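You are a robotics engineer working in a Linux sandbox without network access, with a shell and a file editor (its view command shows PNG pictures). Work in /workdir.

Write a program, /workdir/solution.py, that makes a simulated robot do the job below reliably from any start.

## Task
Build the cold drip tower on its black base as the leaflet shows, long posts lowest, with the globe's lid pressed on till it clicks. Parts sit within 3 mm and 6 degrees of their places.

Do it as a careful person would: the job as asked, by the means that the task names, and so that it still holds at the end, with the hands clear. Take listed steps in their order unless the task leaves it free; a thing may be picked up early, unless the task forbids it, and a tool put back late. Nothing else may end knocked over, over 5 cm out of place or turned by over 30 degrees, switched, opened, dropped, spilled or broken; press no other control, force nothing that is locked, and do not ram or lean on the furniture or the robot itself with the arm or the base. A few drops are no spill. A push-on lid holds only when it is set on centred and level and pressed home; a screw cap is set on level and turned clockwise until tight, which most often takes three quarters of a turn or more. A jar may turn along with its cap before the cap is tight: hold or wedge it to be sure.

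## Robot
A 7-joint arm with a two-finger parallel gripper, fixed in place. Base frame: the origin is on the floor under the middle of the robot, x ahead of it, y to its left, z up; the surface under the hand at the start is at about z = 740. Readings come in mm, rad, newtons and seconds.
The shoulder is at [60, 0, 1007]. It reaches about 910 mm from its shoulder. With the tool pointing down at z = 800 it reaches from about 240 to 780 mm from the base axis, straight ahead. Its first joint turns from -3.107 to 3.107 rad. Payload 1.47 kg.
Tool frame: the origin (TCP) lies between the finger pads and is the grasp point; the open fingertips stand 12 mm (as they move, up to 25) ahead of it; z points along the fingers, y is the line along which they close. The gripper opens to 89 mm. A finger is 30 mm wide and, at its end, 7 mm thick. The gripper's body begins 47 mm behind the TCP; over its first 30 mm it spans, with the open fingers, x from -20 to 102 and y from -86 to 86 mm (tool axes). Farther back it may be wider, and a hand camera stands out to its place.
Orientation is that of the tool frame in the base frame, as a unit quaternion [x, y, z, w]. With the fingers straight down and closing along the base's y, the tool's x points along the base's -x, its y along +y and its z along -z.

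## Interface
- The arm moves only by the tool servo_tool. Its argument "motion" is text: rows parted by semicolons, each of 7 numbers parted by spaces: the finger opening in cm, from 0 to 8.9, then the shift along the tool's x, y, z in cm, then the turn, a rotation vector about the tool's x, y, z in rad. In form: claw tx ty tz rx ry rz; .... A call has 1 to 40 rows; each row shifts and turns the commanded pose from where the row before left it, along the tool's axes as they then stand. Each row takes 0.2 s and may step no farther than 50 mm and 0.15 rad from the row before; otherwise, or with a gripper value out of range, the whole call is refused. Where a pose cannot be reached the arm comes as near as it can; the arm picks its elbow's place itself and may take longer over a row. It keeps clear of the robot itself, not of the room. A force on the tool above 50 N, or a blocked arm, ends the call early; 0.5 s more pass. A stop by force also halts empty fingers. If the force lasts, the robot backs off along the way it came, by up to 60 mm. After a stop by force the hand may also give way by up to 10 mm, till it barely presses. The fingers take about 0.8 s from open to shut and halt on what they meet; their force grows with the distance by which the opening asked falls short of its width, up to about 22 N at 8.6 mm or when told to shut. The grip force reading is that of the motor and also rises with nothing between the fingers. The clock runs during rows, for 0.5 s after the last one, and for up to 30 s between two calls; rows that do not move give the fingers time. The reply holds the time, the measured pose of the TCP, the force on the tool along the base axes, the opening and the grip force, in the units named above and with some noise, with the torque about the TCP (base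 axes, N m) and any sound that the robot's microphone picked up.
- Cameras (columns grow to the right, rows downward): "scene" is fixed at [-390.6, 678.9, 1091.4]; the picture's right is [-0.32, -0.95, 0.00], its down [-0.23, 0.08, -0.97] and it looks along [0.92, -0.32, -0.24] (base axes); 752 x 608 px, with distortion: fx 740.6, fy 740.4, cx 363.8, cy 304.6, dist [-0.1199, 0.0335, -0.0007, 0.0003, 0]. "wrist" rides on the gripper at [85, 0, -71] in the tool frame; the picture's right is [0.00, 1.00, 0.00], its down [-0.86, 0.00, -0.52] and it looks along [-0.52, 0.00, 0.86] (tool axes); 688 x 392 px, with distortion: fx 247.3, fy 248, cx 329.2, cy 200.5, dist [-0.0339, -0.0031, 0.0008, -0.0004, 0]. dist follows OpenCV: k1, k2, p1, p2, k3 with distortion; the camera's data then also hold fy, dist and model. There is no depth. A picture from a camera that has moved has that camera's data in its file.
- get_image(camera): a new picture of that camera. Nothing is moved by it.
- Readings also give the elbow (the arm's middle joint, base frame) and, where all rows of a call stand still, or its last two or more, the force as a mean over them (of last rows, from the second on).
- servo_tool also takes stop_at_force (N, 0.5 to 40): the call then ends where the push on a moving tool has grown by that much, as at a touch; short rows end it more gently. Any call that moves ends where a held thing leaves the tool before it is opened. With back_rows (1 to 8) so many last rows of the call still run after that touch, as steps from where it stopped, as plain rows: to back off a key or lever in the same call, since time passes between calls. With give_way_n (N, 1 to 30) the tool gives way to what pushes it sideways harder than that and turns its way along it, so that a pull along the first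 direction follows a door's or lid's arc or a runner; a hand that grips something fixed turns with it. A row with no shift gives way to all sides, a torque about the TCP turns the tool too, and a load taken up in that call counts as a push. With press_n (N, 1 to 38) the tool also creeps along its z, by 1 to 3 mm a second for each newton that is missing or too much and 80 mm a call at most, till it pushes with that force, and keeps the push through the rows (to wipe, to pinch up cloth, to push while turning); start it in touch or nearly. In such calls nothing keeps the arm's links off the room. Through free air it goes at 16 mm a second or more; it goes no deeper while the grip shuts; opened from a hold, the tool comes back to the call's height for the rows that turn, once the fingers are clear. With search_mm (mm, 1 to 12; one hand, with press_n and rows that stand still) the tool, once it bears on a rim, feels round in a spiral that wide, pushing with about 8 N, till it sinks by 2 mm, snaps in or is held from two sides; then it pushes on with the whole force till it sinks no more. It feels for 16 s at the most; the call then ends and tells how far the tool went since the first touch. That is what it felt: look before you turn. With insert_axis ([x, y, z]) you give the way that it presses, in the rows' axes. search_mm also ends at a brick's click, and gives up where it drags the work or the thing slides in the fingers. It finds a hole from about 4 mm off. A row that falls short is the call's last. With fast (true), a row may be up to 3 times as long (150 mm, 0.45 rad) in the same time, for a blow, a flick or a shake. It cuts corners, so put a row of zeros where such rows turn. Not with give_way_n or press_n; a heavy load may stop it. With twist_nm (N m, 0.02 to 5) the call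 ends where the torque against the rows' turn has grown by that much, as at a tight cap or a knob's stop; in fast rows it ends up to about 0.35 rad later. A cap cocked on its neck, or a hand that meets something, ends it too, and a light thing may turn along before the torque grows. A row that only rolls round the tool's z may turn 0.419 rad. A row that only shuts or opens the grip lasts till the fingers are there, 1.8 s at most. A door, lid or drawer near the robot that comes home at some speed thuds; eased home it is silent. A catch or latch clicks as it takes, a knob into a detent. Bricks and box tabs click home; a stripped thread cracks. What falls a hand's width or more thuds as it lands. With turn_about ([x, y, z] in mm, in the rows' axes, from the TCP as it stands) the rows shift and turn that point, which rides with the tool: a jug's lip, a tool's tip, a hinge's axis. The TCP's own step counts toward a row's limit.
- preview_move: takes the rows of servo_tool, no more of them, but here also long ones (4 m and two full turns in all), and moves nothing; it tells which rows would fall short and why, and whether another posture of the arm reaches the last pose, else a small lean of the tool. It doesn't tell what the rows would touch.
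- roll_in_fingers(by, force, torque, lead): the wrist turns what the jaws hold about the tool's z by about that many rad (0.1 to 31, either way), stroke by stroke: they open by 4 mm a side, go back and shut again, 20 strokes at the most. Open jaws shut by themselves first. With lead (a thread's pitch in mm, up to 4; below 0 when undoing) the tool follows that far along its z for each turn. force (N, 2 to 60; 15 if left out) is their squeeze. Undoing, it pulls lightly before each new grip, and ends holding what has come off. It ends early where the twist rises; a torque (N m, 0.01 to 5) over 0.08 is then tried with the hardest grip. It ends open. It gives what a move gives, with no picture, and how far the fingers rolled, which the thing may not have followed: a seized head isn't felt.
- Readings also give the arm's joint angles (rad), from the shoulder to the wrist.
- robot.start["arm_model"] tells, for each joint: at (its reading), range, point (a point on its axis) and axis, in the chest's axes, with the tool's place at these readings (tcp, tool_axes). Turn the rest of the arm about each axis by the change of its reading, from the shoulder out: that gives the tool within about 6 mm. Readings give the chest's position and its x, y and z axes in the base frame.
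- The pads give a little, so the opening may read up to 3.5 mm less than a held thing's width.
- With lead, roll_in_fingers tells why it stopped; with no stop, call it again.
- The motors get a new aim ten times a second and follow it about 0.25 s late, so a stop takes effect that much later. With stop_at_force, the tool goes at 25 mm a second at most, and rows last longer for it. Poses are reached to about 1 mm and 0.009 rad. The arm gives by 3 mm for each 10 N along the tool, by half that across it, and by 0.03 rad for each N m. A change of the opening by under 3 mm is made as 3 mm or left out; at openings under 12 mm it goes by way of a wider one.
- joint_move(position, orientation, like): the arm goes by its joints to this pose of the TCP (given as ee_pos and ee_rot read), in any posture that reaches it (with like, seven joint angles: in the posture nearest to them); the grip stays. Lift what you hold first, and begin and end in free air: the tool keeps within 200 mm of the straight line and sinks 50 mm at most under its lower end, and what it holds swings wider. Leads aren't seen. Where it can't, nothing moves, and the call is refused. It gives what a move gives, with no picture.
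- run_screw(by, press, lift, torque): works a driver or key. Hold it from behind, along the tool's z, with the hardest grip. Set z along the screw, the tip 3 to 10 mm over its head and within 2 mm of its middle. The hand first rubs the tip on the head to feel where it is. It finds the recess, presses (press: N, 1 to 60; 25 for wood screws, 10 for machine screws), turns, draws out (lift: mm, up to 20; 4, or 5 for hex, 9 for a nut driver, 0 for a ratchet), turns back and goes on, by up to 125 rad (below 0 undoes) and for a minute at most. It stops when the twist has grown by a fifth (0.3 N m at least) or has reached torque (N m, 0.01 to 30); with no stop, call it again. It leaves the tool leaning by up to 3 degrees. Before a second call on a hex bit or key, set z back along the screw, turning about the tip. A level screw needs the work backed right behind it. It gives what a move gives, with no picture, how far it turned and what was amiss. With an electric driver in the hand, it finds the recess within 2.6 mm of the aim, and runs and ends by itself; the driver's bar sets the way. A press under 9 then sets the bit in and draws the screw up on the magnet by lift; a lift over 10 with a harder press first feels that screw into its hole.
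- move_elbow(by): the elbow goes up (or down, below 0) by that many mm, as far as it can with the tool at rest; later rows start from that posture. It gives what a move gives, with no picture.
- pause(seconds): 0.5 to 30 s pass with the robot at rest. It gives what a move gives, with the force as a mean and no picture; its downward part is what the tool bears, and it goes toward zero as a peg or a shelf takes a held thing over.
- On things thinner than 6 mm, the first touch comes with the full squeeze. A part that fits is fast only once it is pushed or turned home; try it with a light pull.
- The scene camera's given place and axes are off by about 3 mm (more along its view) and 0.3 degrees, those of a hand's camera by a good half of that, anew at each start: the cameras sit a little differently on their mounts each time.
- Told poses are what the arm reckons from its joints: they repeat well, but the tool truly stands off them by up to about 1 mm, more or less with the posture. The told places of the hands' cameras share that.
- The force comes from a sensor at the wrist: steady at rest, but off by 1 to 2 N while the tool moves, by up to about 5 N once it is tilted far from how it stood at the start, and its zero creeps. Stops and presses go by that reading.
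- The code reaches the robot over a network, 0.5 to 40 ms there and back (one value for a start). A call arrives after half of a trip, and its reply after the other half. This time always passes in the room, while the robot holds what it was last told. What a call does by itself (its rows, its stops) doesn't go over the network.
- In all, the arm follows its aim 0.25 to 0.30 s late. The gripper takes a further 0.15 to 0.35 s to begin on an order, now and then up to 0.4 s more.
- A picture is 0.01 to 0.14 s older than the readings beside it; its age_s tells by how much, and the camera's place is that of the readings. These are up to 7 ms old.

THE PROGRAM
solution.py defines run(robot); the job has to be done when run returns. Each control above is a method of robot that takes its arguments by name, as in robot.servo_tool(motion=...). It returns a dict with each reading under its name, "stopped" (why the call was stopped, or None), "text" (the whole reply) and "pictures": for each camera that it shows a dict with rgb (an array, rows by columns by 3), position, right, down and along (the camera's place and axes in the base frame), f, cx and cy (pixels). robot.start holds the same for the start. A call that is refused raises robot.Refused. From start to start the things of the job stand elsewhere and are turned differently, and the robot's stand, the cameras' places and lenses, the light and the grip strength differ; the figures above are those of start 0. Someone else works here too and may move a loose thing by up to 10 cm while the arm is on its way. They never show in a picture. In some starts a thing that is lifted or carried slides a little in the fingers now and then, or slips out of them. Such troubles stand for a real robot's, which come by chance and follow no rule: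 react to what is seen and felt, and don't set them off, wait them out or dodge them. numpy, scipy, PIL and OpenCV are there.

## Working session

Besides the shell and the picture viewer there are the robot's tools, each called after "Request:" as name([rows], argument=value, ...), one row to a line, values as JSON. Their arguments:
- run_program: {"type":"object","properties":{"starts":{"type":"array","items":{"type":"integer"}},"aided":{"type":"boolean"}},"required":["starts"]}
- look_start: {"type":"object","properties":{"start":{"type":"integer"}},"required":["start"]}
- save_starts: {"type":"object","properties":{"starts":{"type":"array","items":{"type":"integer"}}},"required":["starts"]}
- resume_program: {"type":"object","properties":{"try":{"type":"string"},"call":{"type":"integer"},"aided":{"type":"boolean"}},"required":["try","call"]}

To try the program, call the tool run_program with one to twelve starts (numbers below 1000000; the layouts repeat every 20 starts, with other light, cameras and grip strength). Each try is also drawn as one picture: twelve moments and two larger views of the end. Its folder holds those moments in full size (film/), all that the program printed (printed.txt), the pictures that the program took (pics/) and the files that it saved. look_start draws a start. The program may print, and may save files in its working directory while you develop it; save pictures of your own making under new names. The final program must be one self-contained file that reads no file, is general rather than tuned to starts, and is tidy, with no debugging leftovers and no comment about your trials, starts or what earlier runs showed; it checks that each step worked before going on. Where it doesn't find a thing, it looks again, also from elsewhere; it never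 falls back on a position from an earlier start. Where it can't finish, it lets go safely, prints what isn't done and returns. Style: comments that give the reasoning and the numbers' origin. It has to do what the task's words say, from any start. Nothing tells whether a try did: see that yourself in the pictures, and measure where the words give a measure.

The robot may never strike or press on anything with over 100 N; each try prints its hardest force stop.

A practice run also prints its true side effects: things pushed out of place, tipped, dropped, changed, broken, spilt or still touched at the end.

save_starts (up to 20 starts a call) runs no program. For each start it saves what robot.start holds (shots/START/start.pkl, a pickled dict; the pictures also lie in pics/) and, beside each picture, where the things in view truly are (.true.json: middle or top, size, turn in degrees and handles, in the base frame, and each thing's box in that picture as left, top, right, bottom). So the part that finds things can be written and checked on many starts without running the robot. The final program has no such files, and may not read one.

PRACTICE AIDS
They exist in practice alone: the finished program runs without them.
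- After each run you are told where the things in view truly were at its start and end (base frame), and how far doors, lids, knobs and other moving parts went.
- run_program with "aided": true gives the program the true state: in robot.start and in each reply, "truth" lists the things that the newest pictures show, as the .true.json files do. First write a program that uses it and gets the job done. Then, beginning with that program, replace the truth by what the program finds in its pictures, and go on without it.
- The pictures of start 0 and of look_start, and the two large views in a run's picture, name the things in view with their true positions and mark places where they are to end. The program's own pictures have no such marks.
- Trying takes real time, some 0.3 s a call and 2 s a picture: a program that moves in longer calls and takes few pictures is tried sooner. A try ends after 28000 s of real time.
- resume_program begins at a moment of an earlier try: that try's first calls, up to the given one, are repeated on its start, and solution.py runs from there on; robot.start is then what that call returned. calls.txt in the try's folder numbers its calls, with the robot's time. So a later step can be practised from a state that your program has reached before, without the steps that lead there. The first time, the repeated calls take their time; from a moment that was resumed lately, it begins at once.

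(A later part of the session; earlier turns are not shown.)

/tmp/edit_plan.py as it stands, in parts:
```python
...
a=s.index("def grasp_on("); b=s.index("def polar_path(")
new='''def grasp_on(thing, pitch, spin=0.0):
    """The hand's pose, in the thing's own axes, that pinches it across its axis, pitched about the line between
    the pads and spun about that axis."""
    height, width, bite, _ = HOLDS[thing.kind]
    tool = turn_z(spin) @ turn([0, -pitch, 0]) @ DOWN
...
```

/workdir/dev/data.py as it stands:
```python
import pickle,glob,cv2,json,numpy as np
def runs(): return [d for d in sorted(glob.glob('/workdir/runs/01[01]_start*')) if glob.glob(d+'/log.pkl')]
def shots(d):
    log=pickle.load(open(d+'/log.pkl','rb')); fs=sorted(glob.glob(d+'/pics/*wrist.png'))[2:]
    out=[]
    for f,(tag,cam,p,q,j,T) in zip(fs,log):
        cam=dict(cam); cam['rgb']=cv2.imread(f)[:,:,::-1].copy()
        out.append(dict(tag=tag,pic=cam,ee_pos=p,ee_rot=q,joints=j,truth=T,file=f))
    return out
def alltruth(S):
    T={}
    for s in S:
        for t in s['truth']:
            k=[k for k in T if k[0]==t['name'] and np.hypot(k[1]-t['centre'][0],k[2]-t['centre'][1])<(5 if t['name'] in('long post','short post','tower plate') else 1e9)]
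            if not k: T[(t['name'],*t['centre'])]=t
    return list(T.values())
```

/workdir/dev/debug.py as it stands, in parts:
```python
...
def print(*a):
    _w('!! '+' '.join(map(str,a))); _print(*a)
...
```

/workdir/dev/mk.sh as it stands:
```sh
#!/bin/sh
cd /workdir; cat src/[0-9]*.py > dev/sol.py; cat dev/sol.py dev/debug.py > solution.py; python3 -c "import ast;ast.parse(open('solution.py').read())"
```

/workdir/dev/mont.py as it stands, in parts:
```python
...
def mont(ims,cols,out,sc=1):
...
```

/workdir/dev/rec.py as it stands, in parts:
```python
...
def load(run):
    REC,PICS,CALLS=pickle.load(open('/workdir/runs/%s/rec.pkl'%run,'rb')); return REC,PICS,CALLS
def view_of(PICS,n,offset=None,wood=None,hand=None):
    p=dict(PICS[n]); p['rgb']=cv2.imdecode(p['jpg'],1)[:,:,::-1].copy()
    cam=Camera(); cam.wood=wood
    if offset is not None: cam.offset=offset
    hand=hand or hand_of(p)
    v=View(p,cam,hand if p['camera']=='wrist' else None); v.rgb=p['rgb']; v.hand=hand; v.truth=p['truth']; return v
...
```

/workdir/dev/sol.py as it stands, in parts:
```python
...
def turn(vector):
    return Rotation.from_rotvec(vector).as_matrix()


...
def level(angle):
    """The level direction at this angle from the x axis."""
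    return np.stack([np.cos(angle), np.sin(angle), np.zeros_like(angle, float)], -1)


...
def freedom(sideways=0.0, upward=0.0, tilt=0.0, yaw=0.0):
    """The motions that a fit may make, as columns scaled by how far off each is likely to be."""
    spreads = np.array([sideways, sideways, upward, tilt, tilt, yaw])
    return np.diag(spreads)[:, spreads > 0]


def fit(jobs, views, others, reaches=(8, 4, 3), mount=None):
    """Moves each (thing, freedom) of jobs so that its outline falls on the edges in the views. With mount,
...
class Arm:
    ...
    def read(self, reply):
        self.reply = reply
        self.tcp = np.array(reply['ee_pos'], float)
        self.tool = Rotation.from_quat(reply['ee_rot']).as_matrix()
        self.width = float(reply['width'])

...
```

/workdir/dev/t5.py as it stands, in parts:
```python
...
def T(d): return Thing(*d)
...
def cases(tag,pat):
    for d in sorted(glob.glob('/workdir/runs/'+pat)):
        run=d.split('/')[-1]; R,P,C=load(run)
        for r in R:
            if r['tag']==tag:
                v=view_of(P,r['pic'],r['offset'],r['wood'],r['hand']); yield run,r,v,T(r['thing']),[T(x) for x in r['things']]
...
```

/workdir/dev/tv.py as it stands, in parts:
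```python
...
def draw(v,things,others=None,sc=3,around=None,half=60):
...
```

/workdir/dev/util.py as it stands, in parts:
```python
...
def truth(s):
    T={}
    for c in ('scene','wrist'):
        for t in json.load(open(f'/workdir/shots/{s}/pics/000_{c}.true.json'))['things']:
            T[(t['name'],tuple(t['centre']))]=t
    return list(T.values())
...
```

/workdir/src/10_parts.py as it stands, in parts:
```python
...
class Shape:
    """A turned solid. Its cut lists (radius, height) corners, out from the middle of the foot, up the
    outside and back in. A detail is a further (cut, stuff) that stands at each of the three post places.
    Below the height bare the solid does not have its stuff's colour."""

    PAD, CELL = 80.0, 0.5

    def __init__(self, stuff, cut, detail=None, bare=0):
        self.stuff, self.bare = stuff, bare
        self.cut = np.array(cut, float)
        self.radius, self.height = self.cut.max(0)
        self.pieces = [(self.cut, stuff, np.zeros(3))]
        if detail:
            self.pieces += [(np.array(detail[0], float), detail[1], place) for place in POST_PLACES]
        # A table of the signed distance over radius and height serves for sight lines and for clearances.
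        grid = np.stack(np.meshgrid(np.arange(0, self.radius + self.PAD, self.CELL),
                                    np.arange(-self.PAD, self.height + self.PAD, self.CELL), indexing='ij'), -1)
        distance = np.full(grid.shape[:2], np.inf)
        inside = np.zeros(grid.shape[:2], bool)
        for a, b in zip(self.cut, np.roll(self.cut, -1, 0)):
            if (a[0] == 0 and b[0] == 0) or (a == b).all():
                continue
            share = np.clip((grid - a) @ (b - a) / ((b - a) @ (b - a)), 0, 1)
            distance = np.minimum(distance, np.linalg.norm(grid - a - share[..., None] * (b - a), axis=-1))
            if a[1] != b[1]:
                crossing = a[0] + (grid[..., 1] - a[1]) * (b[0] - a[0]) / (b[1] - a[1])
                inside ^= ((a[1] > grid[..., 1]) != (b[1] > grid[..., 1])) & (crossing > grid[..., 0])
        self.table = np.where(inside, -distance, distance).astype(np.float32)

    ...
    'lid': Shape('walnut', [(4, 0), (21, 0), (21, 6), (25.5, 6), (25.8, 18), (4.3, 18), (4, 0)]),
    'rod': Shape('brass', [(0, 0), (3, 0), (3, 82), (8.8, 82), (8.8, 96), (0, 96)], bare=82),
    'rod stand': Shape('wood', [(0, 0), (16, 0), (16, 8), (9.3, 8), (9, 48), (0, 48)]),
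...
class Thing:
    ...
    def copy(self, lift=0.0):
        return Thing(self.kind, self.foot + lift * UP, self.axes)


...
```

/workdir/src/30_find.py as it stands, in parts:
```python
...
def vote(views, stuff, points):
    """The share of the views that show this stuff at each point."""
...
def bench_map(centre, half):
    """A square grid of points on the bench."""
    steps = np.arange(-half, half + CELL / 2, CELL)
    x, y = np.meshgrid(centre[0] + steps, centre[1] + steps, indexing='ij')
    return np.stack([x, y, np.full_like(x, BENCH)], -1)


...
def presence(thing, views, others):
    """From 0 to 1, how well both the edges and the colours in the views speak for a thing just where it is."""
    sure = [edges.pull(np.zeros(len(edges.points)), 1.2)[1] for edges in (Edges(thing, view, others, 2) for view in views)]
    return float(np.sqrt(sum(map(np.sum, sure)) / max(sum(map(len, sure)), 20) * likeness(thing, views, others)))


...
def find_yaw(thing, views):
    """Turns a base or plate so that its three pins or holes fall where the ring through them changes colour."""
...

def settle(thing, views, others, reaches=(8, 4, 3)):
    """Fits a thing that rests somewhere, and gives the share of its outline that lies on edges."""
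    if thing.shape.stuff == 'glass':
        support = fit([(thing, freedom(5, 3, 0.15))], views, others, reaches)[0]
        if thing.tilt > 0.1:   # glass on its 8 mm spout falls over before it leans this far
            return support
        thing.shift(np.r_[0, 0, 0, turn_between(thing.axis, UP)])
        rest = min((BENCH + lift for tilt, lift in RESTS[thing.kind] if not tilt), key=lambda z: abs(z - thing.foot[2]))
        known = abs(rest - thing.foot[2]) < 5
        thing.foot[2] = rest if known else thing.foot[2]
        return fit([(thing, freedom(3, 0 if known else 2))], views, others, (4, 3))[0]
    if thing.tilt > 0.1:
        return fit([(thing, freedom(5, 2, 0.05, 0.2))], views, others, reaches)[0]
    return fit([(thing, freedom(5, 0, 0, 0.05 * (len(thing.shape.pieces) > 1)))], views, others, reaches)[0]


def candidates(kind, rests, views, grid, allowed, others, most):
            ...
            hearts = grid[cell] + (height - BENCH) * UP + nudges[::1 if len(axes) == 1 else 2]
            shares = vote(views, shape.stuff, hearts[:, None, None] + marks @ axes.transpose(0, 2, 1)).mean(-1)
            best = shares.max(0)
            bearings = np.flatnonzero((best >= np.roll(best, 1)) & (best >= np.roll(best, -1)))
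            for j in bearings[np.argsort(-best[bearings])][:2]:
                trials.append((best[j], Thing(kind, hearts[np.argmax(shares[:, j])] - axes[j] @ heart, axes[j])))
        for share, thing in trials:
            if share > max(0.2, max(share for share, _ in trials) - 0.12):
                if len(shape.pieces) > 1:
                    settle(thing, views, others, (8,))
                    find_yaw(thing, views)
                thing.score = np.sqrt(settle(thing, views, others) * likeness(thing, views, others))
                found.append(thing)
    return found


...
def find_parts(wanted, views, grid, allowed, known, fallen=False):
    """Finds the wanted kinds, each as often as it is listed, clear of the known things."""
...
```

```bash
cd /workdir; ls runs | tail -30; cat dev/rec.py; cat dev/tv.py; cat dev/t5.py | head -60; ls runs/014_start3; ls runs/014_start3/pics | head -5; df -h /workdir
```

```text
011_start115
011_start116
011_start117
011_start118
011_start119
012_start0
013_start1
013_start10
013_start15
013_start16
013_start2
013_start3
013_start4
013_start5
013_start6
013_start7
013_start8
013_start9
014_start0
014_start11
014_start12
014_start13
014_start14
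014_start17
014_start18
014_start19
014_start2
014_start3
014_start4
014_start5
from tv import *
def load(run):
    REC,PICS,CALLS=pickle.load(open('/workdir/runs/%s/rec.pkl'%run,'rb')); return REC,PICS,CALLS
def view_of(PICS,n,offset=None,wood=None,hand=None):
    p=dict(PICS[n]); p['rgb']=cv2.imdecode(p['jpg'],1)[:,:,::-1].copy()
    cam=Camera(); cam.wood=wood
    if offset is not None: cam.offset=offset
    hand=hand or hand_of(p)
    v=View(p,cam,hand if p['camera']=='wrist' else None); v.rgb=p['rgb']; v.hand=hand; v.truth=p['truth']; return v
def calls(CALLS,a,b):
    for n,name,k,o in CALLS:
        if a<=n<=b: print(n,name,k,'t',o.get('clock'),o.get('ee_pos'),'F',o.get('wrist_force'),'w',o.get('width'),'ff',o.get('finger_force'),o.get('heard') or '',(o.get('stopped') or '')[:60])
import sys; sys.path.insert(0,'/workdir/dev')
from data import *; from sol import *; from mont import mont
np.set_printoptions(precision=2,suppress=True,linewidth=170)
NAMES={'tower base':'base','small carafe':'carafe','long post':'long post','short post':'short post','tower plate':'plate','grounds cylinder':'cylinder','filter disc':'disc','drip spreader':'spreader','water globe':'globe','globe lid':'lid','drip valve rod':'rod'}
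RC=np.array([[0,1,0],[-0.8572,0,-0.515],[-0.515,0,0.8572]])
def hand_of(p,w=88.8):
    R=Rotation.from_matrix(np.array([p['right'],p['down'],p['along']]).T@RC).as_matrix(); return np.array(p['position'])-R@[85,0,-71.],R,w
def mkviews(pics,cam=None,w=88.8):
    cam=cam or Camera()
    if cam.wood is None: cam.wood=np.median([View(p,cam).wood for p in pics[:3]],0)
    V=[View(p,cam,hand_of(p,w)) for p in pics]
    for v,p in zip(V,pics): v.rgb=p['rgb']
    return V
def thing_of(t):
    k=NAMES[t['name']]; H=SHAPES[k].height
    x=Thing(k,[t['centre'][0],t['centre'][1],t['foot_top_z'][0]],turn_z(np.radians(t['yaw']+90))); x.t=t; return x
def loadpic(f):
    p=json.load(open(f[:-4]+'.json')); p['rgb']=cv2.imread(f)[:,:,::-1].copy(); return p
def draw(v,things,others=None,sc=3,around=None,half=60):
    im=cv2.resize(v.rgb[:,:,::-1],None,fx=sc,fy=sc,interpolation=cv2.INTER_CUBIC).copy()
    cs,_=cv2.findContours(v.open,cv2.RETR_LIST,cv2.CHAIN_APPROX_SIMPLE); cv2.drawContours(im,[c*sc for c in cs],-1,(255,128,0),1)
    for t in things:
        if isinstance(t.shape,Block):
            c=np.array([[x,y,z] for x in(-1,1) for y in(-1,1) for z in(0,2)])*t.shape.half
            for i in range(8):
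                for j in range(i):
                    if bin(i^j).count('1')==1:
                        uv,ok=v.project(t.place(np.linspace(c[i],c[j],40)))
                        for p in uv[ok]: cv2.circle(im,tuple(((p+.5)*sc).astype(int).tolist()),1,(255,0,255),-1)
            continue
        if not v.project(t.middle,margin=-40)[1]: continue
        e=Edges(t,v,things if others is None else others,3); uv=v.project(e.points)[0]; s=e.pull(np.zeros(len(uv)),1.0)[1]
        for p,q in zip(uv,s): cv2.circle(im,tuple(((p+.5)*sc).astype(int).tolist()),1,(0,int(255*min(1,q*1.5)),int(255*(1-min(1,q*1.5)))),-1)
    if around is not None:
        u=((v.project(around)[0])*sc).astype(int); im=cv2.getRectSubPix(im,(2*half*sc,2*half*sc),(float(u[0]),float(u[1])))
    return im
from rec import *
import glob,time
def T(d): return Thing(*d)
def truth_of(r,thing):
    c=[t for t in r['truth'] if NAMES.get(t['name'])==thing.kind]
    return min(c,key=lambda t:np.linalg.norm(thing.middle-t['centre'])) if c else None
def cases(tag,pat):
    for d in sorted(glob.glob('/workdir/runs/'+pat)):
        run=d.split('/')[-1]; R,P,C=load(run)
        for r in R:
            if r['tag']==tag:
                v=view_of(P,r['pic'],r['offset'],r['wood'],r['hand']); yield run,r,v,T(r['thing']),[T(x) for x in r['things']]
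if __name__=='__main__':
    out=[]
    for run,r,v,thing,others in cases('hold','013_*'):
        t=truth_of(r,thing)
        if t is None: continue
        true=thing.middle[2]-t['centre'][2]; prof=[]
        for s in np.arange(-30,31,2.):
            x=thing.copy(); x.foot[2]-=s; e=Edges(x,v,others,2); sup=e.pull(np.zeros(len(e.points)),1.2)[1].sum()/max(len(e.points),20)
            prof.append((sup,likeness(x,[v],others)))
        out.append((run,r['pic'],thing.kind,true,np.array(prof)))
    pickle.dump(out,open('/tmp/prof.pkl','wb'))
calls.txt
film
film.png
log.txt
pics
printed.txt
rec.pkl
solution.py
000_scene.json
000_scene.png
000_wrist.json
000_wrist.png
004_wrist.json
Filesystem      Size  Used Avail Use% Mounted on
/dev/vda        252G  2.9G   79G   4% /
```

```bash
cd /workdir; tail -45 runs/014_start3/log.txt | cut -c1-220; echo; grep -n "rod" runs/014_start3/log.txt | head -5
```

```text
  226 hold plate slide 0.00 swing 0.00 there 0.62 ERR[-0.5  0.4  0.7] tilt 0/0 yaw -0.5 TRIAL ERR[-0.5  0.4  0.7] tilt 0/0 yaw -0.3
  226 tower plate support 0.43 moved [0.7 1.5 0. ] ERR[-1.5 -0.6 -0. ] tilt 0/0 yaw 0.2 TRIAL ERR[-0.7  1.  -0. ] tilt 0/0 yaw 0.2
  231 touch plate left [0.6 0.3 0.2] F[-0.1 -0.8  0.4] w53.2
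  234 placed plate there 0.67 ERR[-0.7 -0.   0. ] tilt 0/0 yaw 0.2 TRIAL ERR[-1.1 -0.1  0. ] tilt 0/0 yaw 0.1
234 plan globe cost 1.64 polar [618.1   0.  809.7   0.6   0.1  -0.6] opening 67.30 aside None cam [-0.8  1.3 -1.8] t 432.40 cpu 41.58
  236 seen globe there 0.58 ERR[-0.9  0.7  0.9] tilt 60/59
  239 gripped globe  F[-0.6 -0.5  0.7] w47.6
  241 hold globe slide 0.00 swing 0.00 there 0.46 ERR[-0.5 -0.2  0.8] tilt 60/59 TRIAL ERR[ 0.3 -0.7  0.5] tilt 58/59
  243 hold globe slide -2.00 swing 0.00 there 0.53 ERR[-1.1  0.3  1.6] tilt 0/1 TRIAL ERR[-1.2  0.3  2.5] tilt 0/1
  243 tower plate support 0.45 moved [-0.4 -0.2  0. ] ERR[-1.1 -0.1  0. ] tilt 0/0 yaw 0.1 TRIAL ERR[-1.5 -0.3  0. ] tilt 0/0 yaw 0.1
  245 touch globe left [ 0.5 -0.  12.9] F[-0.2 -0.4  0.8] w47.6
  248 touch globe left [0.  0.4 2.5] F[-0.2 -0.4  0.7] w47.6
  249 touch globe left [1.5 0.6 2.2] F[-0.8 -0.5  1. ] w47.6
  252 placed globe there 0.48 ERR[-2.5 -0.3  0. ] tilt 0/0 TRIAL ERR[-2.4 -0.1  0. ] tilt 0/0
252 plan lid cost 1.80 polar [705.9  -0.  769.7   0.2  -0.2   0.9] opening 65.70 aside None cam [-0.4  1.3 -1.8] t 467.40 cpu 43.66
  254 seen lid there 0.71 ERR[-1.6  0.   0. ] tilt 0/0
  257 gripped lid  F[-0.1 -0.1  0.2] w52.0
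  259 hold lid slide 0.00 swing 0.00 there 0.60 ERR[-1.4 -0.7 -0.3] tilt 0/0 TRIAL ERR[-1.4 -0.7 -0.3] tilt 0/0
  261 hold lid slide 0.00 swing 0.00 there 0.61 ERR[-0.9 -0.9  0.7] tilt 0/0 TRIAL ERR[-0.9 -0.9  0.7] tilt 0/0
  261 tower plate support 0.58 moved [ 0.3 -0.5  0. ] ERR[-1.5 -0.3  0. ] tilt 0/0 yaw 0.1 TRIAL ERR[-1.2 -0.8  0. ] tilt 0/0 yaw 0.2
  266 touch lid left [0.2 0.4 0.4] F[ 0.7 -0.4  0.9] w51.6
  269 placed lid there 0.65 ERR[-1.1 -0.6  0. ] tilt 0/0 TRIAL ERR[-1.1 -0.6  0. ] tilt 0/0
    HEARD 273 snap
  273 press lid left [ 0.7  0.3 -1.5] F[-0.2 -0.7  0.9] w0.0
274 plan rod cost 1.05 polar [683.6   0.  855.8  -0.   -0.1  -0. ] opening 38.00 aside None cam [ 0.4  1.3 -1.8] t 511.30 cpu 45.10
  276 seen rod there 0.61 ERR[-1.1 -1.1  0. ] tilt 0/1
  282 gripped rod  F[ 0.3 -0.2  0.4] w17.9
    HEARD 283 thud
    STOP 283 stopped in row 9: the held thing left the tool; the commanded pose is now the measured one
!! Setback: the rod slipped out of the fingers while lifting it
  291 found rod score 0.40 at [825.8 121.9 746.6] ERR[45.8 27.9  0.6] tilt 86/85
  297 tower plate support 0.47 moved [ 0.3 -0.7  0. ] ERR[-1.2  0.2  0. ] tilt 0/0 yaw 0.2 TRIAL ERR[-0.9 -0.5  0. ] tilt 0/0 yaw 0.2
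  297 checked lid seated 0.71 astray 0.71 ERR[-0.8 -1.3  0. ] tilt 0/0 TRIAL ERR[-0.6 -1.1 -0.3] tilt 2/0
297 plan rod cost 5.15 polar [725.7   0.2 772.8  -0.4  -0.4  -0.4] opening 32.00 aside None cam [ 0.4  1.3 -1.8] t 559.20 cpu 46.69
  299 seen rod there 0.42 ERR[45.8 27.8  0.8] tilt 86/85
  302 gripped rod  F[ 0.5 -0.2  0.4] w16.4
  304 hold rod slide 0.00 swing -15.00 there 0.32 ERR[42.8 28.4 -2. ] tilt 86/90 TRIAL ERR[ 39.8  27.2 -12.6] tilt 71/90
  306 hold rod slide 0.00 swing -6.00 there 0.35 ERR[ 34.   17.9 -33.5] tilt 0/80 TRIAL ERR[ 31.4  21.2 -33.5] tilt 6/80
  306 tower plate support 0.66 moved [ 1.7 -0.6  0. ] ERR[-0.9 -0.5  0. ] tilt 0/0 yaw 0.2 TRIAL ERR[ 0.7 -1.1  0. ] tilt 0/0 yaw 0.2
  311 touch rod left [ 0.2 -0.   1.1] F[-0.2 -0.5  0.8] w16.4
  314 placed rod there 0.34 ERR[ 31.8  17.2 -31. ] tilt 0/76 TRIAL ERR[ 32.8  18.  -31. ] tilt 0/76
  320 tower plate support 0.45 moved [-2.   1.2  0. ] ERR[ 0.7 -1.1  0. ] tilt 0/0 yaw 0.2 TRIAL ERR[-1.3  0.1  0. ] tilt 0/0 yaw 0.2
  320 checked rod seated 0.24 astray 0.35 ERR[ 29.8  18.4 -31. ] tilt 0/76 TRIAL ERR[ 31.5  20.1 -31.3] tilt 1/76
!! The tower is built.
real time 1234 cpu 48

7:  29 found rod score 0.43 at [744.6  30.7 794. ] ERR[-1.4 -1.3  0. ] tilt 0/1
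131:274 plan rod cost 1.05 polar [683.6   0.  855.8  -0.   -0.1  -0. ] opening 38.00 aside None cam [ 0.4  1.3 -1.8] t 511.30 cpu 45.10
132:  276 seen rod there 0.61 ERR[-1.1 -1.1  0. ] tilt 0/1
133:  282 gripped rod  F[ 0.3 -0.2  0.4] w17.9
136:!! Setback: the rod slipped out of the fingers while lifting it
```

```bash
cd /workdir; cat > dev/t13.py <<'E'
from t5 import *
R,P,C=load('014_start3')
ims=[]
r=[r for r in R if r['tag']=='found' and r['thing'][0]=='rod'][-1]
th=T(r['thing']); print(th.foot,th.axis,[ (t['name'],t['centre'],t['tilt'],t['yaw'],t.get('size')) for t in r['truth'] if 'rod' in t['name']])
ns=[n for n in sorted(P) if 276<=n<=320]
print(ns)
for n in ns:
    v=view_of(P,n,r['offset'],r['wood'],(np.array(P[n]['hand'][0]),Rotation.from_quat(P[n]['hand'][1]).as_matrix(),P[n]['hand'][2]) if P[n]['hand'][0] else None)
    tr=[t for t in v.truth['things'] if 'rod' in t['name'] and 'stand' not in t['name']] if isinstance(v.truth,dict) else [t for t in v.truth if t['name']=='drip valve rod']
    if not tr: continue
    im=draw(v,[],sc=3,around=np.array(tr[0]['centre']),half=65)
    cv2.putText(im,str(n),(5,20),0,0.7,(0,0,255),2); ims.append(im)
mont(ims,4)
E
cat dev/mont.py; python3 dev/t13.py
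```

```text
import cv2,sys,numpy as np
def mont(ims,cols,out,sc=1):
    ims=[cv2.imread(i) if isinstance(i,str) else i for i in ims]
    h=max(i.shape[0] for i in ims); w=max(i.shape[1] for i in ims)
    rows=(len(ims)+cols-1)//cols
    M=np.zeros((rows*h,cols*w,3),np.uint8)
    for k,i in enumerate(ims):
        M[k//cols*h:k//cols*h+i.shape[0],k%cols*w:k%cols*w+i.shape[1]]=i if i.ndim==3 else i[...,None]
    if sc!=1: M=cv2.resize(M,None,fx=sc,fy=sc,interpolation=cv2.INTER_AREA if sc<1 else cv2.INTER_CUBIC)
    cv2.imwrite(out,M)
if __name__=='__main__': mont(sys.argv[3:],int(sys.argv[2]),sys.argv[1])
[872.05 109.35 743.1 ] [-0.96  0.26  0.07] [('drip valve rod', [780.0, 94.0, 746.0], 85, -12.0, [18.0, 18.0, 96.0])]
[276, 285, 287, 289, 291, 293, 295, 297, 299, 304, 306, 314, 316, 318, 320]Traceback (most recent call last):
  File "/workdir/dev/t13.py", line 14, in <module>
    mont(ims,4)
    ~~~~^^^^^^^
TypeError: mont() missing 1 required positional argument: 'out'
```

```bash
cd /workdir; mkdir -p /tmp/v; sed -i 's#mont(ims,4)#mont(ims,4,"/tmp/v/a.png")#' dev/t13.py; python3 dev/t13.py
```

```text
[872.05 109.35 743.1 ] [-0.96  0.26  0.07] [('drip valve rod', [780.0, 94.0, 746.0], 85, -12.0, [18.0, 18.0, 96.0])]
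[276, 285, 287, 289, 291, 293, 295, 297, 299, 304, 306, 314, 316, 318, 320]
```

View /tmp/v/a.png

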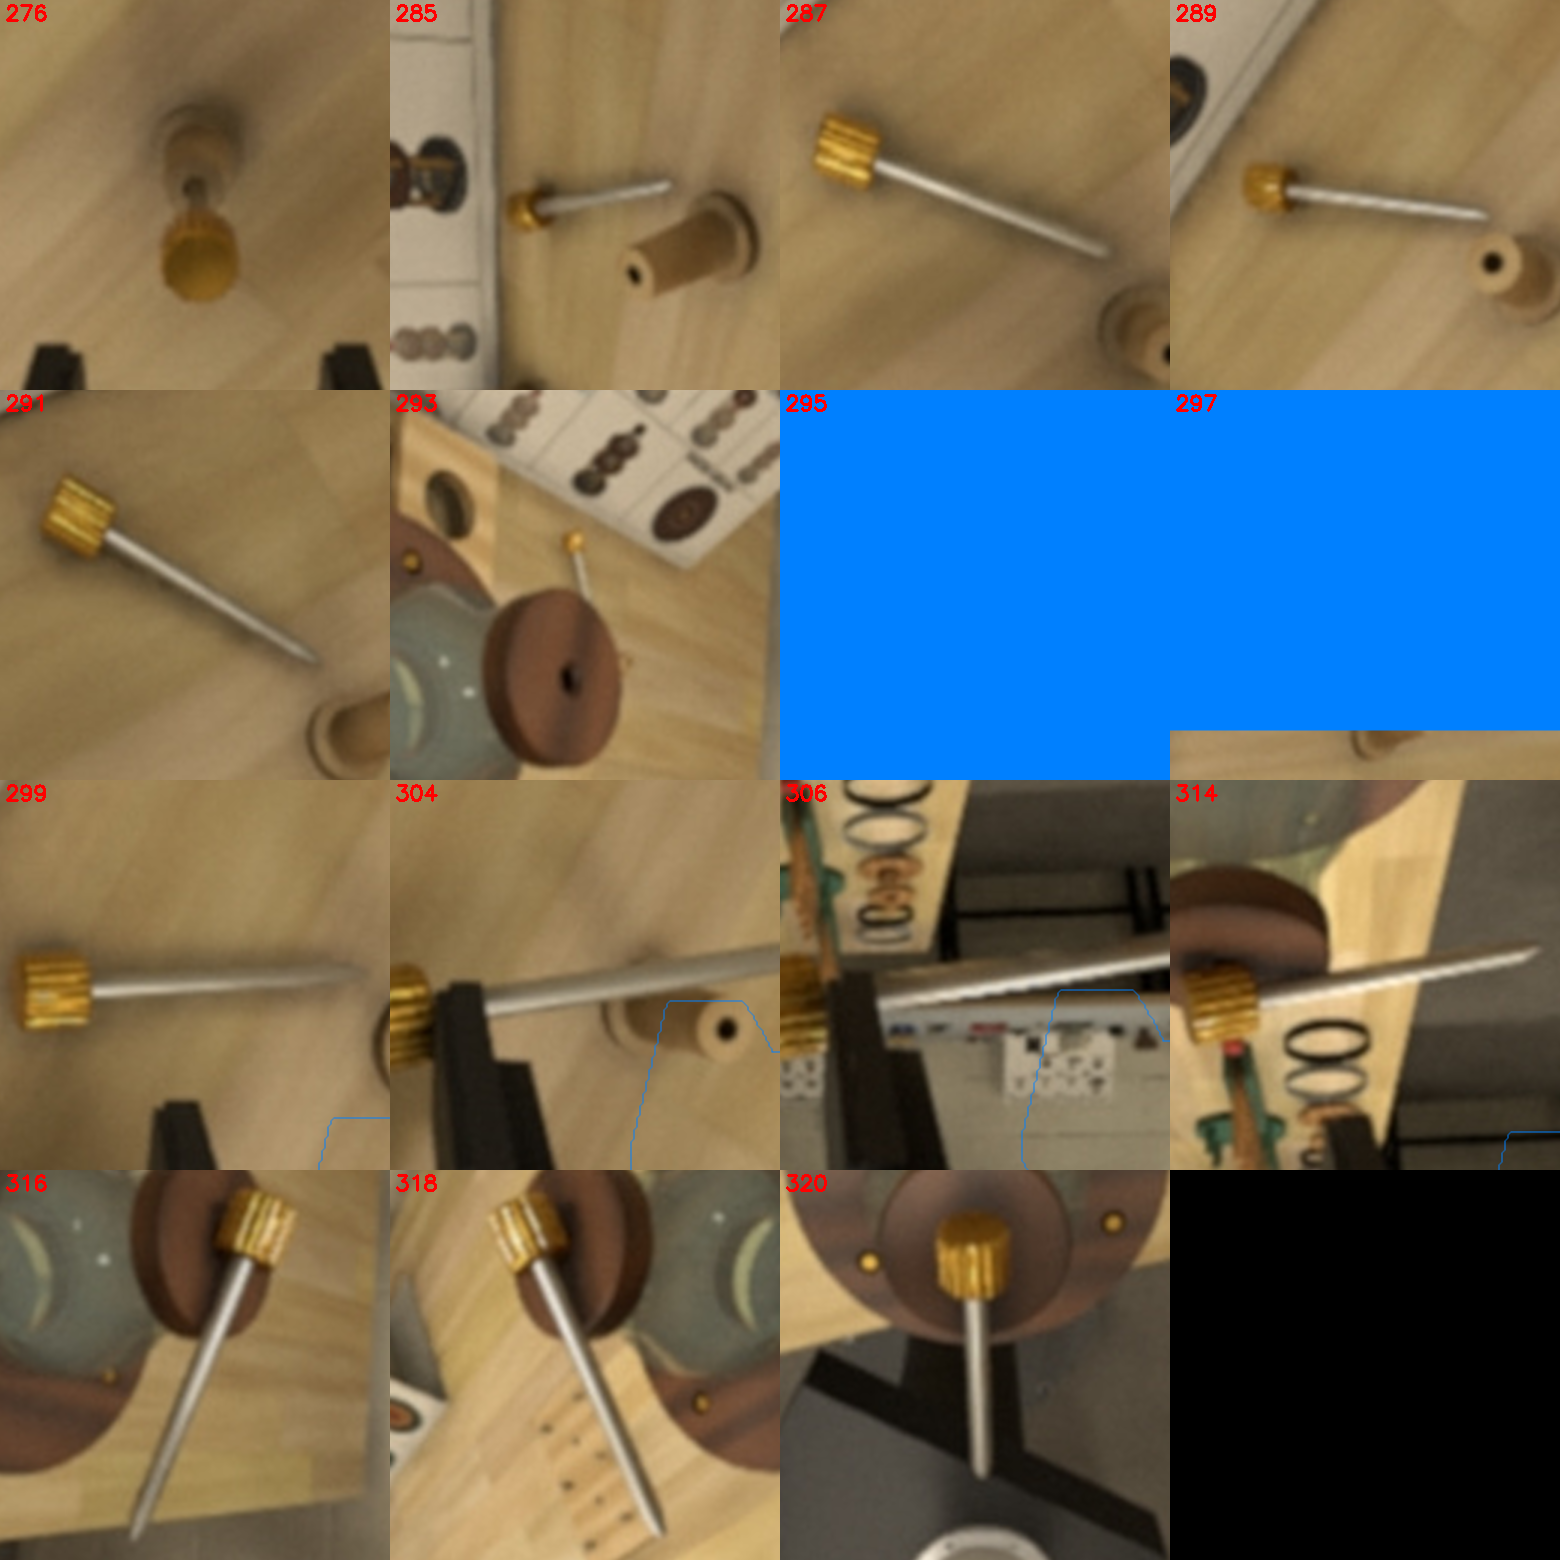

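```bash
cd /workdir; grep -h "placed rod\|seen rod\|hold rod" runs/01[34]*/log.txt | awk '{print $2,$3,$5,$9}' | sort | awk '{k=$1; v=($1=="hold")?$4:$3; a[k]=a[k]" "v} END{for(k in a) print k,a[k]}'; for k in carafe "long post" plate cylinder disc spreader "short post" globe lid; do echo "$k:" $(grep -h "placed $k" runs/014*/log.txt | sed 's/.*there //' | cut -d' ' -f1 | sort | tr '\n' ' '); done; grep -h checked runs/014*/log.txt | cut -c1-150
cat > dev/t13.py <<'E'
from t5 import *
R,P,C=load('014_start3')
ims=[]
r=[r for r in R if r['tag']=='found' and r['thing'][0]=='rod'][-1]
def vw(n): return view_of(P,n,r['offset'],r['wood'])
for n in [285,287,289,291,299,304,314,316,318,320]:
    v=vw(n)
    tr=[t for t in (v.truth['things'] if isinstance(v.truth,dict) else v.truth) if t['name']=='drip valve rod']
    v.rgb=np.dstack([v.stuffs['steel'],v.stuffs['brass'],v.stuffs['glass']])
    im=draw(v,[],sc=2,around=np.array(tr[0]['centre']),half=75)
    cv2.putText(im,str(n),(5,20),0,0.7,(255,255,255),2); ims.append(im)
mont(ims,5,'/tmp/v/a.png')
E
python3 dev/t13.py
```

```text
seen  0.42 0.49 0.54 0.59 0.60 0.61 0.63 0.63 0.64 0.66 0.67 0.68 False False False False True True True True
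placed  0.00 0.29 0.34 0.46 0.47 0.48 0.53 0.58 0.59 0.60 0.60 0.63 0.65 0.67 0.67
hold  0.40 0.44 0.32 0.35 0.43 0.44 0.46 0.46 0.47 0.48 0.49 0.50 0.50 0.52 0.54 0.54 0.56 0.56 0.61 0.61 0.4] 0.1] -0. -0.2] 0. 0.2] -0. -0.3] 0.48 0.54
carafe: 0.45 0.45 0.46 0.48 0.49 0.49 0.51 0.53 0.53 0.56 0.57 0.58
long post: 0.46 0.62 0.63 0.65 0.65 0.66 0.66 0.67 0.68 0.68 0.68 0.68 0.69 0.69 0.70 0.70 0.70 0.71 0.71 0.71 0.72 0.72 0.73 0.73 0.73 0.73 0.74 0.74 0.74 0.74 0.75 0.75 0.76 0.76 0.77 0.78
plate: 0.67 0.71 0.71 0.71 0.72 0.73 0.73 0.73 0.74 0.74 0.74 0.74 0.75 0.76 0.76 0.76 0.76 0.77 0.78 0.78 0.79 0.79 0.80
cylinder: 0.37 0.38 0.40 0.40 0.40 0.45 0.46 0.47 0.47 0.47 0.52 0.52
disc: 0.34 0.36 0.41 0.43 0.45 0.46 0.48 0.50 0.53 0.54 0.57 0.59
spreader: 0.72 0.73 0.75 0.75 0.76 0.76 0.76 0.76 0.77 0.77 0.78
short post: 0.53 0.53 0.53 0.53 0.55 0.56 0.58 0.59 0.59 0.59 0.60 0.60 0.60 0.60 0.61 0.61 0.62 0.62 0.62 0.64 0.65 0.66 0.66 0.66 0.66 0.68 0.69 0.69 0.70 0.71 0.71 0.73 0.74
globe: 0.42 0.43 0.46 0.46 0.47 0.48 0.48 0.48 0.54 0.55 0.57
lid: 0.65 0.65 0.68 0.69 0.69 0.69 0.71 0.72 0.74 0.74 0.74
  198 checked disc seated 0.31 astray 0.36 ERR[-2.4  0.4  0.5] tilt 0/0 TRIAL ERR[-1.8  0.8  2.6] tilt 1/0
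  438 checked rod seated 0.44 astray 0.50 ERR[-0.7  0.1  1. ] tilt 0/0 TRIAL ERR[-0.5 -0.2 -0.8] tilt 0/0
  286 checked short post seated 0.63 astray 0.64 ERR[ 0.2  1.1 -0. ] tilt 0/0 TRIAL ERR[0.4 1.2 0.8] tilt 0/0
  297 checked lid seated 0.71 astray 0.71 ERR[-0.8 -1.3  0. ] tilt 0/0 TRIAL ERR[-0.6 -1.1 -0.3] tilt 2/0
  320 checked rod seated 0.24 astray 0.35 ERR[ 29.8  18.4 -31. ] tilt 0/76 TRIAL ERR[ 31.5  20.1 -31.3] tilt 1/76
```

View /tmp/v/a.png

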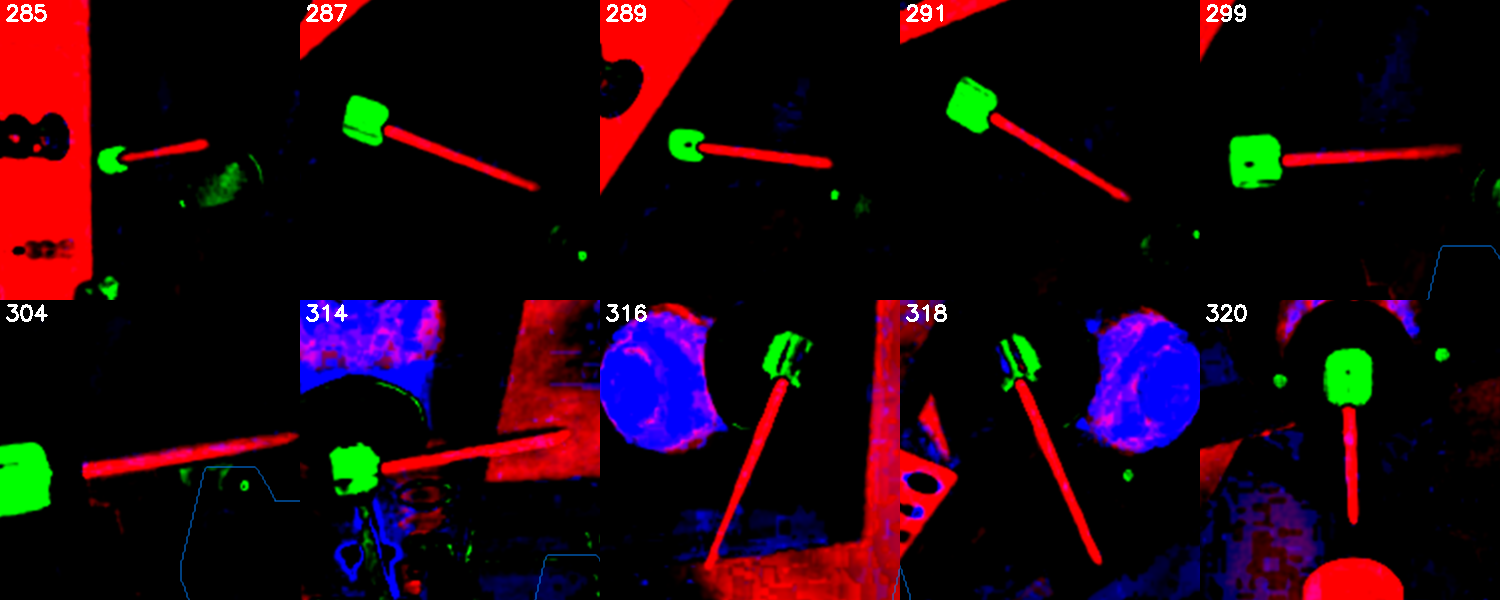

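```bash
cd /workdir; python3 - <<'E'
import re
def sub(f,a,b):
    s=open(f).read(); assert s.count(a)==1,(f,a,s.count(a)); open(f,'w').write(s.replace(a,b))
sub('src/10_parts.py','''    Below the height bare the solid does not have its stuff's colour."""''','''    Below the height bare the solid is bare steel."""''')
sub('src/10_parts.py','''        self.stuff, self.bare = stuff, bare
        self.cut = np.array(cut, float)
        self.radius, self.height = self.cut.max(0)
        self.pieces = [(self.cut, stuff, np.zeros(3))]
        if detail:
''','''        self.stuff, self.bare, self.keyed = stuff, bare, detail is not None
        self.cut = np.array(cut, float)
        self.radius, self.height = self.cut.max(0)
        self.pieces = [(self.cut[self.cut[:, 1] >= bare], stuff, np.zeros(3))]
        if bare:
            self.pieces += [(self.cut[self.cut[:, 1] <= bare], 'steel', np.zeros(3))]
        if detail:
''')
sub('src/10_parts.py',"[(0, 0), (3, 0), (3, 82), (8.8, 82)","[(0, 0), (1, 0), (3, 5), (3, 82), (8.8, 82)")
sub('src/30_find.py',"0.05 * (len(thing.shape.pieces) > 1)","0.05 * thing.shape.keyed")
sub('src/30_find.py','''                if len(shape.pieces) > 1:
                    settle(thing, views, others, (8,))
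                    find_yaw(thing, views)
''','''                if shape.keyed:
                    settle(thing, views, others, (8,))
                    find_yaw(thing, views)
                if shape.bare and thing.tilt > 0.1 and not find_shaft(thing, views, [thing.tilt]):
                    continue
''')
sub('src/30_find.py','''def settle(thing''','''def find_shaft(rod, views, tilts):
    """Turns a rod about its knob to where a thin line of steel leaves that at one of these tilts, if there is one."""
    axes = turn(np.multiply.outer(tilts, level(np.radians(np.arange(0, 360, 2)))))
    knob = rod.heart
    steel = vote(views, 'steel', knob - np.arange(15, 80, 4)[:, None] * axes[:, :, None, :, 2]).mean(-1)
    line = steel - ndimage.median_filter(steel, (1, 25), mode='wrap')   # broad grey, such as paper, drops out
    if line.max() > 0.3:
        rod.axes = axes[np.unravel_index(np.argmax(line), line.shape)]
        rod.foot += knob - rod.heart
    return line.max() > 0.3


def settle(thing''')
E
sh dev/mk.sh
cat > dev/t13.py <<'E'
from t5 import *
R,P,C=load('014_start3')
r=[r for r in R if r['tag']=='found' and r['thing'][0]=='rod'][-1]
def vws(ns,r):
    V=[view_of(P,n,r['offset'],r['wood']) for n in ns]
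    for v in V: v.camera=V[0].camera
    return V
V=vws([285,287,289,291],r); known=[T(x) for x in r['things'] if x[0]!='rod']
grid=bench_map([750,30],200); t0=time.time()
for t in find_parts(['rod'],V,grid,np.ones(grid.shape[:2],bool),known,True): print(t.middle,np.degrees(t.tilt),t.axis,t.score,time.time()-t0)
print([t['centre'] for t in r['truth'] if t['name']=='drip valve rod'])
for run,ns in (('014_start3',[316,318,320]),):
    r=[r for r in R if r['tag']=='checked'][-1]; V=vws(ns,r); th=T(r['thing']); oth=[T(x) for x in r['things'] if x[0]!='rod']
    print('seated',presence(th,V,oth)); print(find_shaft(th,V,np.radians(np.arange(40,101,2))),th.middle,np.degrees(th.tilt)); fit([(th,freedom(3,3,0.05,0.05))],V,oth); print(th.middle,np.degrees(th.tilt),presence(th,V,oth))
    print([(t['centre'],t['tilt']) for t in r['truth'] if t['name']=='drip valve rod'])
for run,r,v,thing,others in cases('placed','014_*'):
    if thing.kind=='rod':
        oth=[o for o in others if o.kind!='rod']; x=thing.copy(); fit([(x,freedom(1))],[v],oth,(4,3)); print(run,'%.2f'%presence(x,[v],oth),find_shaft(x,[v],np.radians(np.arange(40,101,2))))
E
python3 dev/t13.py; grep -n "globe\|spreader\|!!" runs/014_start12/log.txt | cut -c1-170 | head -40
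```

```text
12:  29 found globe score 0.53 at [629.6  82.1 787.8] ERR[ 0.6  0.1 -2.2] tilt 6/28
13:  37 found globe score 0.45 at [628.8  82.8 788.9] ERR[-0.2  0.8 -1.1] tilt 7/28
14:37 plan globe cost 0.32 polar [580.8   0.1 843.   -0.   -0.   -0.1] opening 67.30 aside [588.  226.9 753. ] cam [ 0.2  0.7 -3.8] t 85.30 cpu 18.05
15:  39 seen globe there 0.37 ERR[-0.   0.9 -0.9] tilt 8/28
17:  52 found globe score 0.41 at [639.2  51.7 791.3] ERR[ 1.2 -0.3  0.3] tilt 0/25
18:!! Setback: the fingers shut to 11 mm at the globe
20:  76 found spreader score 0.36 at [635.4  68.7 748. ] ERR[0.4 0.7 0. ] tilt 0/0
81:!! Setback: there is no way to take the spreader
82:!! Setback: there is no way to take the spreader
83:!! Setback: there is no way to take the spreader
84:!! Setback: there is no way to take the spreader
85:!! Setback: there is no way to take the spreader
86:!! Setback: there is no way to take the spreader
87:!! Setback: there is no way to take the spreader
88:!! Setback: there is no way to take the spreader
89:!! Setback: there is no way to take the spreader
90:!! Not done. Not on the tower: spreader, short post, short post, short post, plate, globe, lid, rod. The lid has not clicked.Traceback (most recent call last):
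  File "/workdir/dev/t13.py", line 10, in <module>
    for t in find_parts(['rod'],V,grid,np.ones(grid.shape[:2],bool),known,True): print(t.middle,np.degrees(t.tilt),t.axis,t.score,time.time()-t0)
             ~~~~~~~~~~^^^^^^^^^^^^^^^^^^^^^^^^^^^^^^^^^^^^^^^^^^^^^^^^^^^^^^^^
  File "/workdir/dev/sol.py", line 730, in find_parts
    pool += candidates(kind, rests, views, grid, allowed, known + found, 2 * len(missing) + 2)
            ~~~~~~~~~~^^^^^^^^^^^^^^^^^^^^^^^^^^^^^^^^^^^^^^^^^^^^^^^^^^^^^^^^^^^^^^^^^^^^^^^^
  File "/workdir/dev/sol.py", line 703, in candidates
    if shape.bare and thing.tilt > 0.1 and not find_shaft(thing, views, [thing.tilt]):
                                               ~~~~~~~~~~^^^^^^^^^^^^^^^^^^^^^^^^^^^^
  File "/workdir/dev/sol.py", line 642, in find_shaft
    axes = turn(np.multiply.outer(tilts, level(np.radians(np.arange(0, 360, 2)))))
  File "/workdir/dev/sol.py", line 29, in turn
    return Rotation.from_rotvec(vector).as_matrix()
           ~~~~~~~~~~~~~~~~~~~~^^^^^^^^
  File "scipy/spatial/transform/_rotation.pyx", line 1280, in scipy.spatial.transform._rotation.Rotation.from_rotvec
ValueError: Expected `rot_vec` to have shape (3,) or (N, 3), got (1, 180, 3)
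```

```bash
cd /workdir; python3 - <<'E'
def sub(f,a,b):
    s=open(f).read(); assert s.count(a)==1,(f,a,s.count(a)); open(f,'w').write(s.replace(a,b))
sub('src/30_find.py',"axes = turn(np.multiply.outer(tilts, level(np.radians(np.arange(0, 360, 2)))))","axes = np.array([turn(tilt * level(np.radians(np.arange(0, 360, 2)))) for tilt in tilts])")
E
cat > dev/ed.py <<'E'
def sub(f,a,b):
    f='/workdir/src/'+f if not f.startswith(('src','/')) else f
    s=open(f).read(); assert s.count(a)==1,(f,a,s.count(a)); open(f,'w').write(s.replace(a,b))
E
sh dev/mk.sh; python3 dev/t13.py
cat > dev/t14.py <<'E'
from t5 import *
R,P,C=load('014_start12')
print(sorted(P)[:40])
rs=[r for r in R if r['tag']=='found' and r['thing'][0]=='globe']
r=rs[1]; th=T(r['thing']); ims=[]
print([t for t in r['truth'] if t['name'] in('water globe','drip spreader')])
for n in [31,33,35,37,39,46,48,50,52]:
    if n not in P: continue
    v=view_of(P,n,r['offset'],r['wood'])
    im=draw(v,[th] if n<42 else [T(rs[2]['thing'])],sc=3,around=th.middle,half=75)
    cv2.putText(im,str(n),(5,20),0,0.7,(255,255,255),2); ims.append(im)
mont(ims,3,'/tmp/v/a.png')
E
python3 dev/t14.py
```

```text
[778.38  92.34 746.71] 87.3635617268762 [0.19 0.98 0.05] 0.6089124906480187 0.17673563957214355
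[[780.0, 94.0, 746.0]]
seated 0.2522788814125332
True [ 373.11  186.29 1032.08] 76.0
[ 375.02  188.43 1031.52] 75.41142270370436 0.5582042807677168
[([377.0, 189.0, 1032.0], 76)]
014_start0 0.59 False
014_start11 0.62 True
014_start13 0.59 False
014_start14 0.54 False
014_start17 0.63 False
014_start18 0.01 False
014_start19 0.64 False
014_start2 0.56 False
014_start3 0.35 True
014_start4 0.64 False
014_start5 0.57 False
[3, 5, 7, 9, 11, 13, 15, 17, 19, 21, 23, 25, 27, 29, 31, 33, 35, 37, 39, 46, 48, 50, 52, 54, 56, 58, 60, 62, 64, 66, 68, 70, 72, 74, 76, 78, 83, 85, 90, 92]
[{'name': 'drip spreader', 'centre': [625.0, 87.0, 748.0], 'size': [55.0, 55.0, 16.0], 'yaw': -37.0, 'tilt': 0, 'foot_top_z': [740.0, 756.0]}, {'name': 'water globe', 'centre': [629.0, 82.0, 790.0], 'size': [74.0, 76.0, 96.0], 'yaw': -141.0, 'tilt': 28, 'foot_top_z': [727.0, 852.0]}]
```

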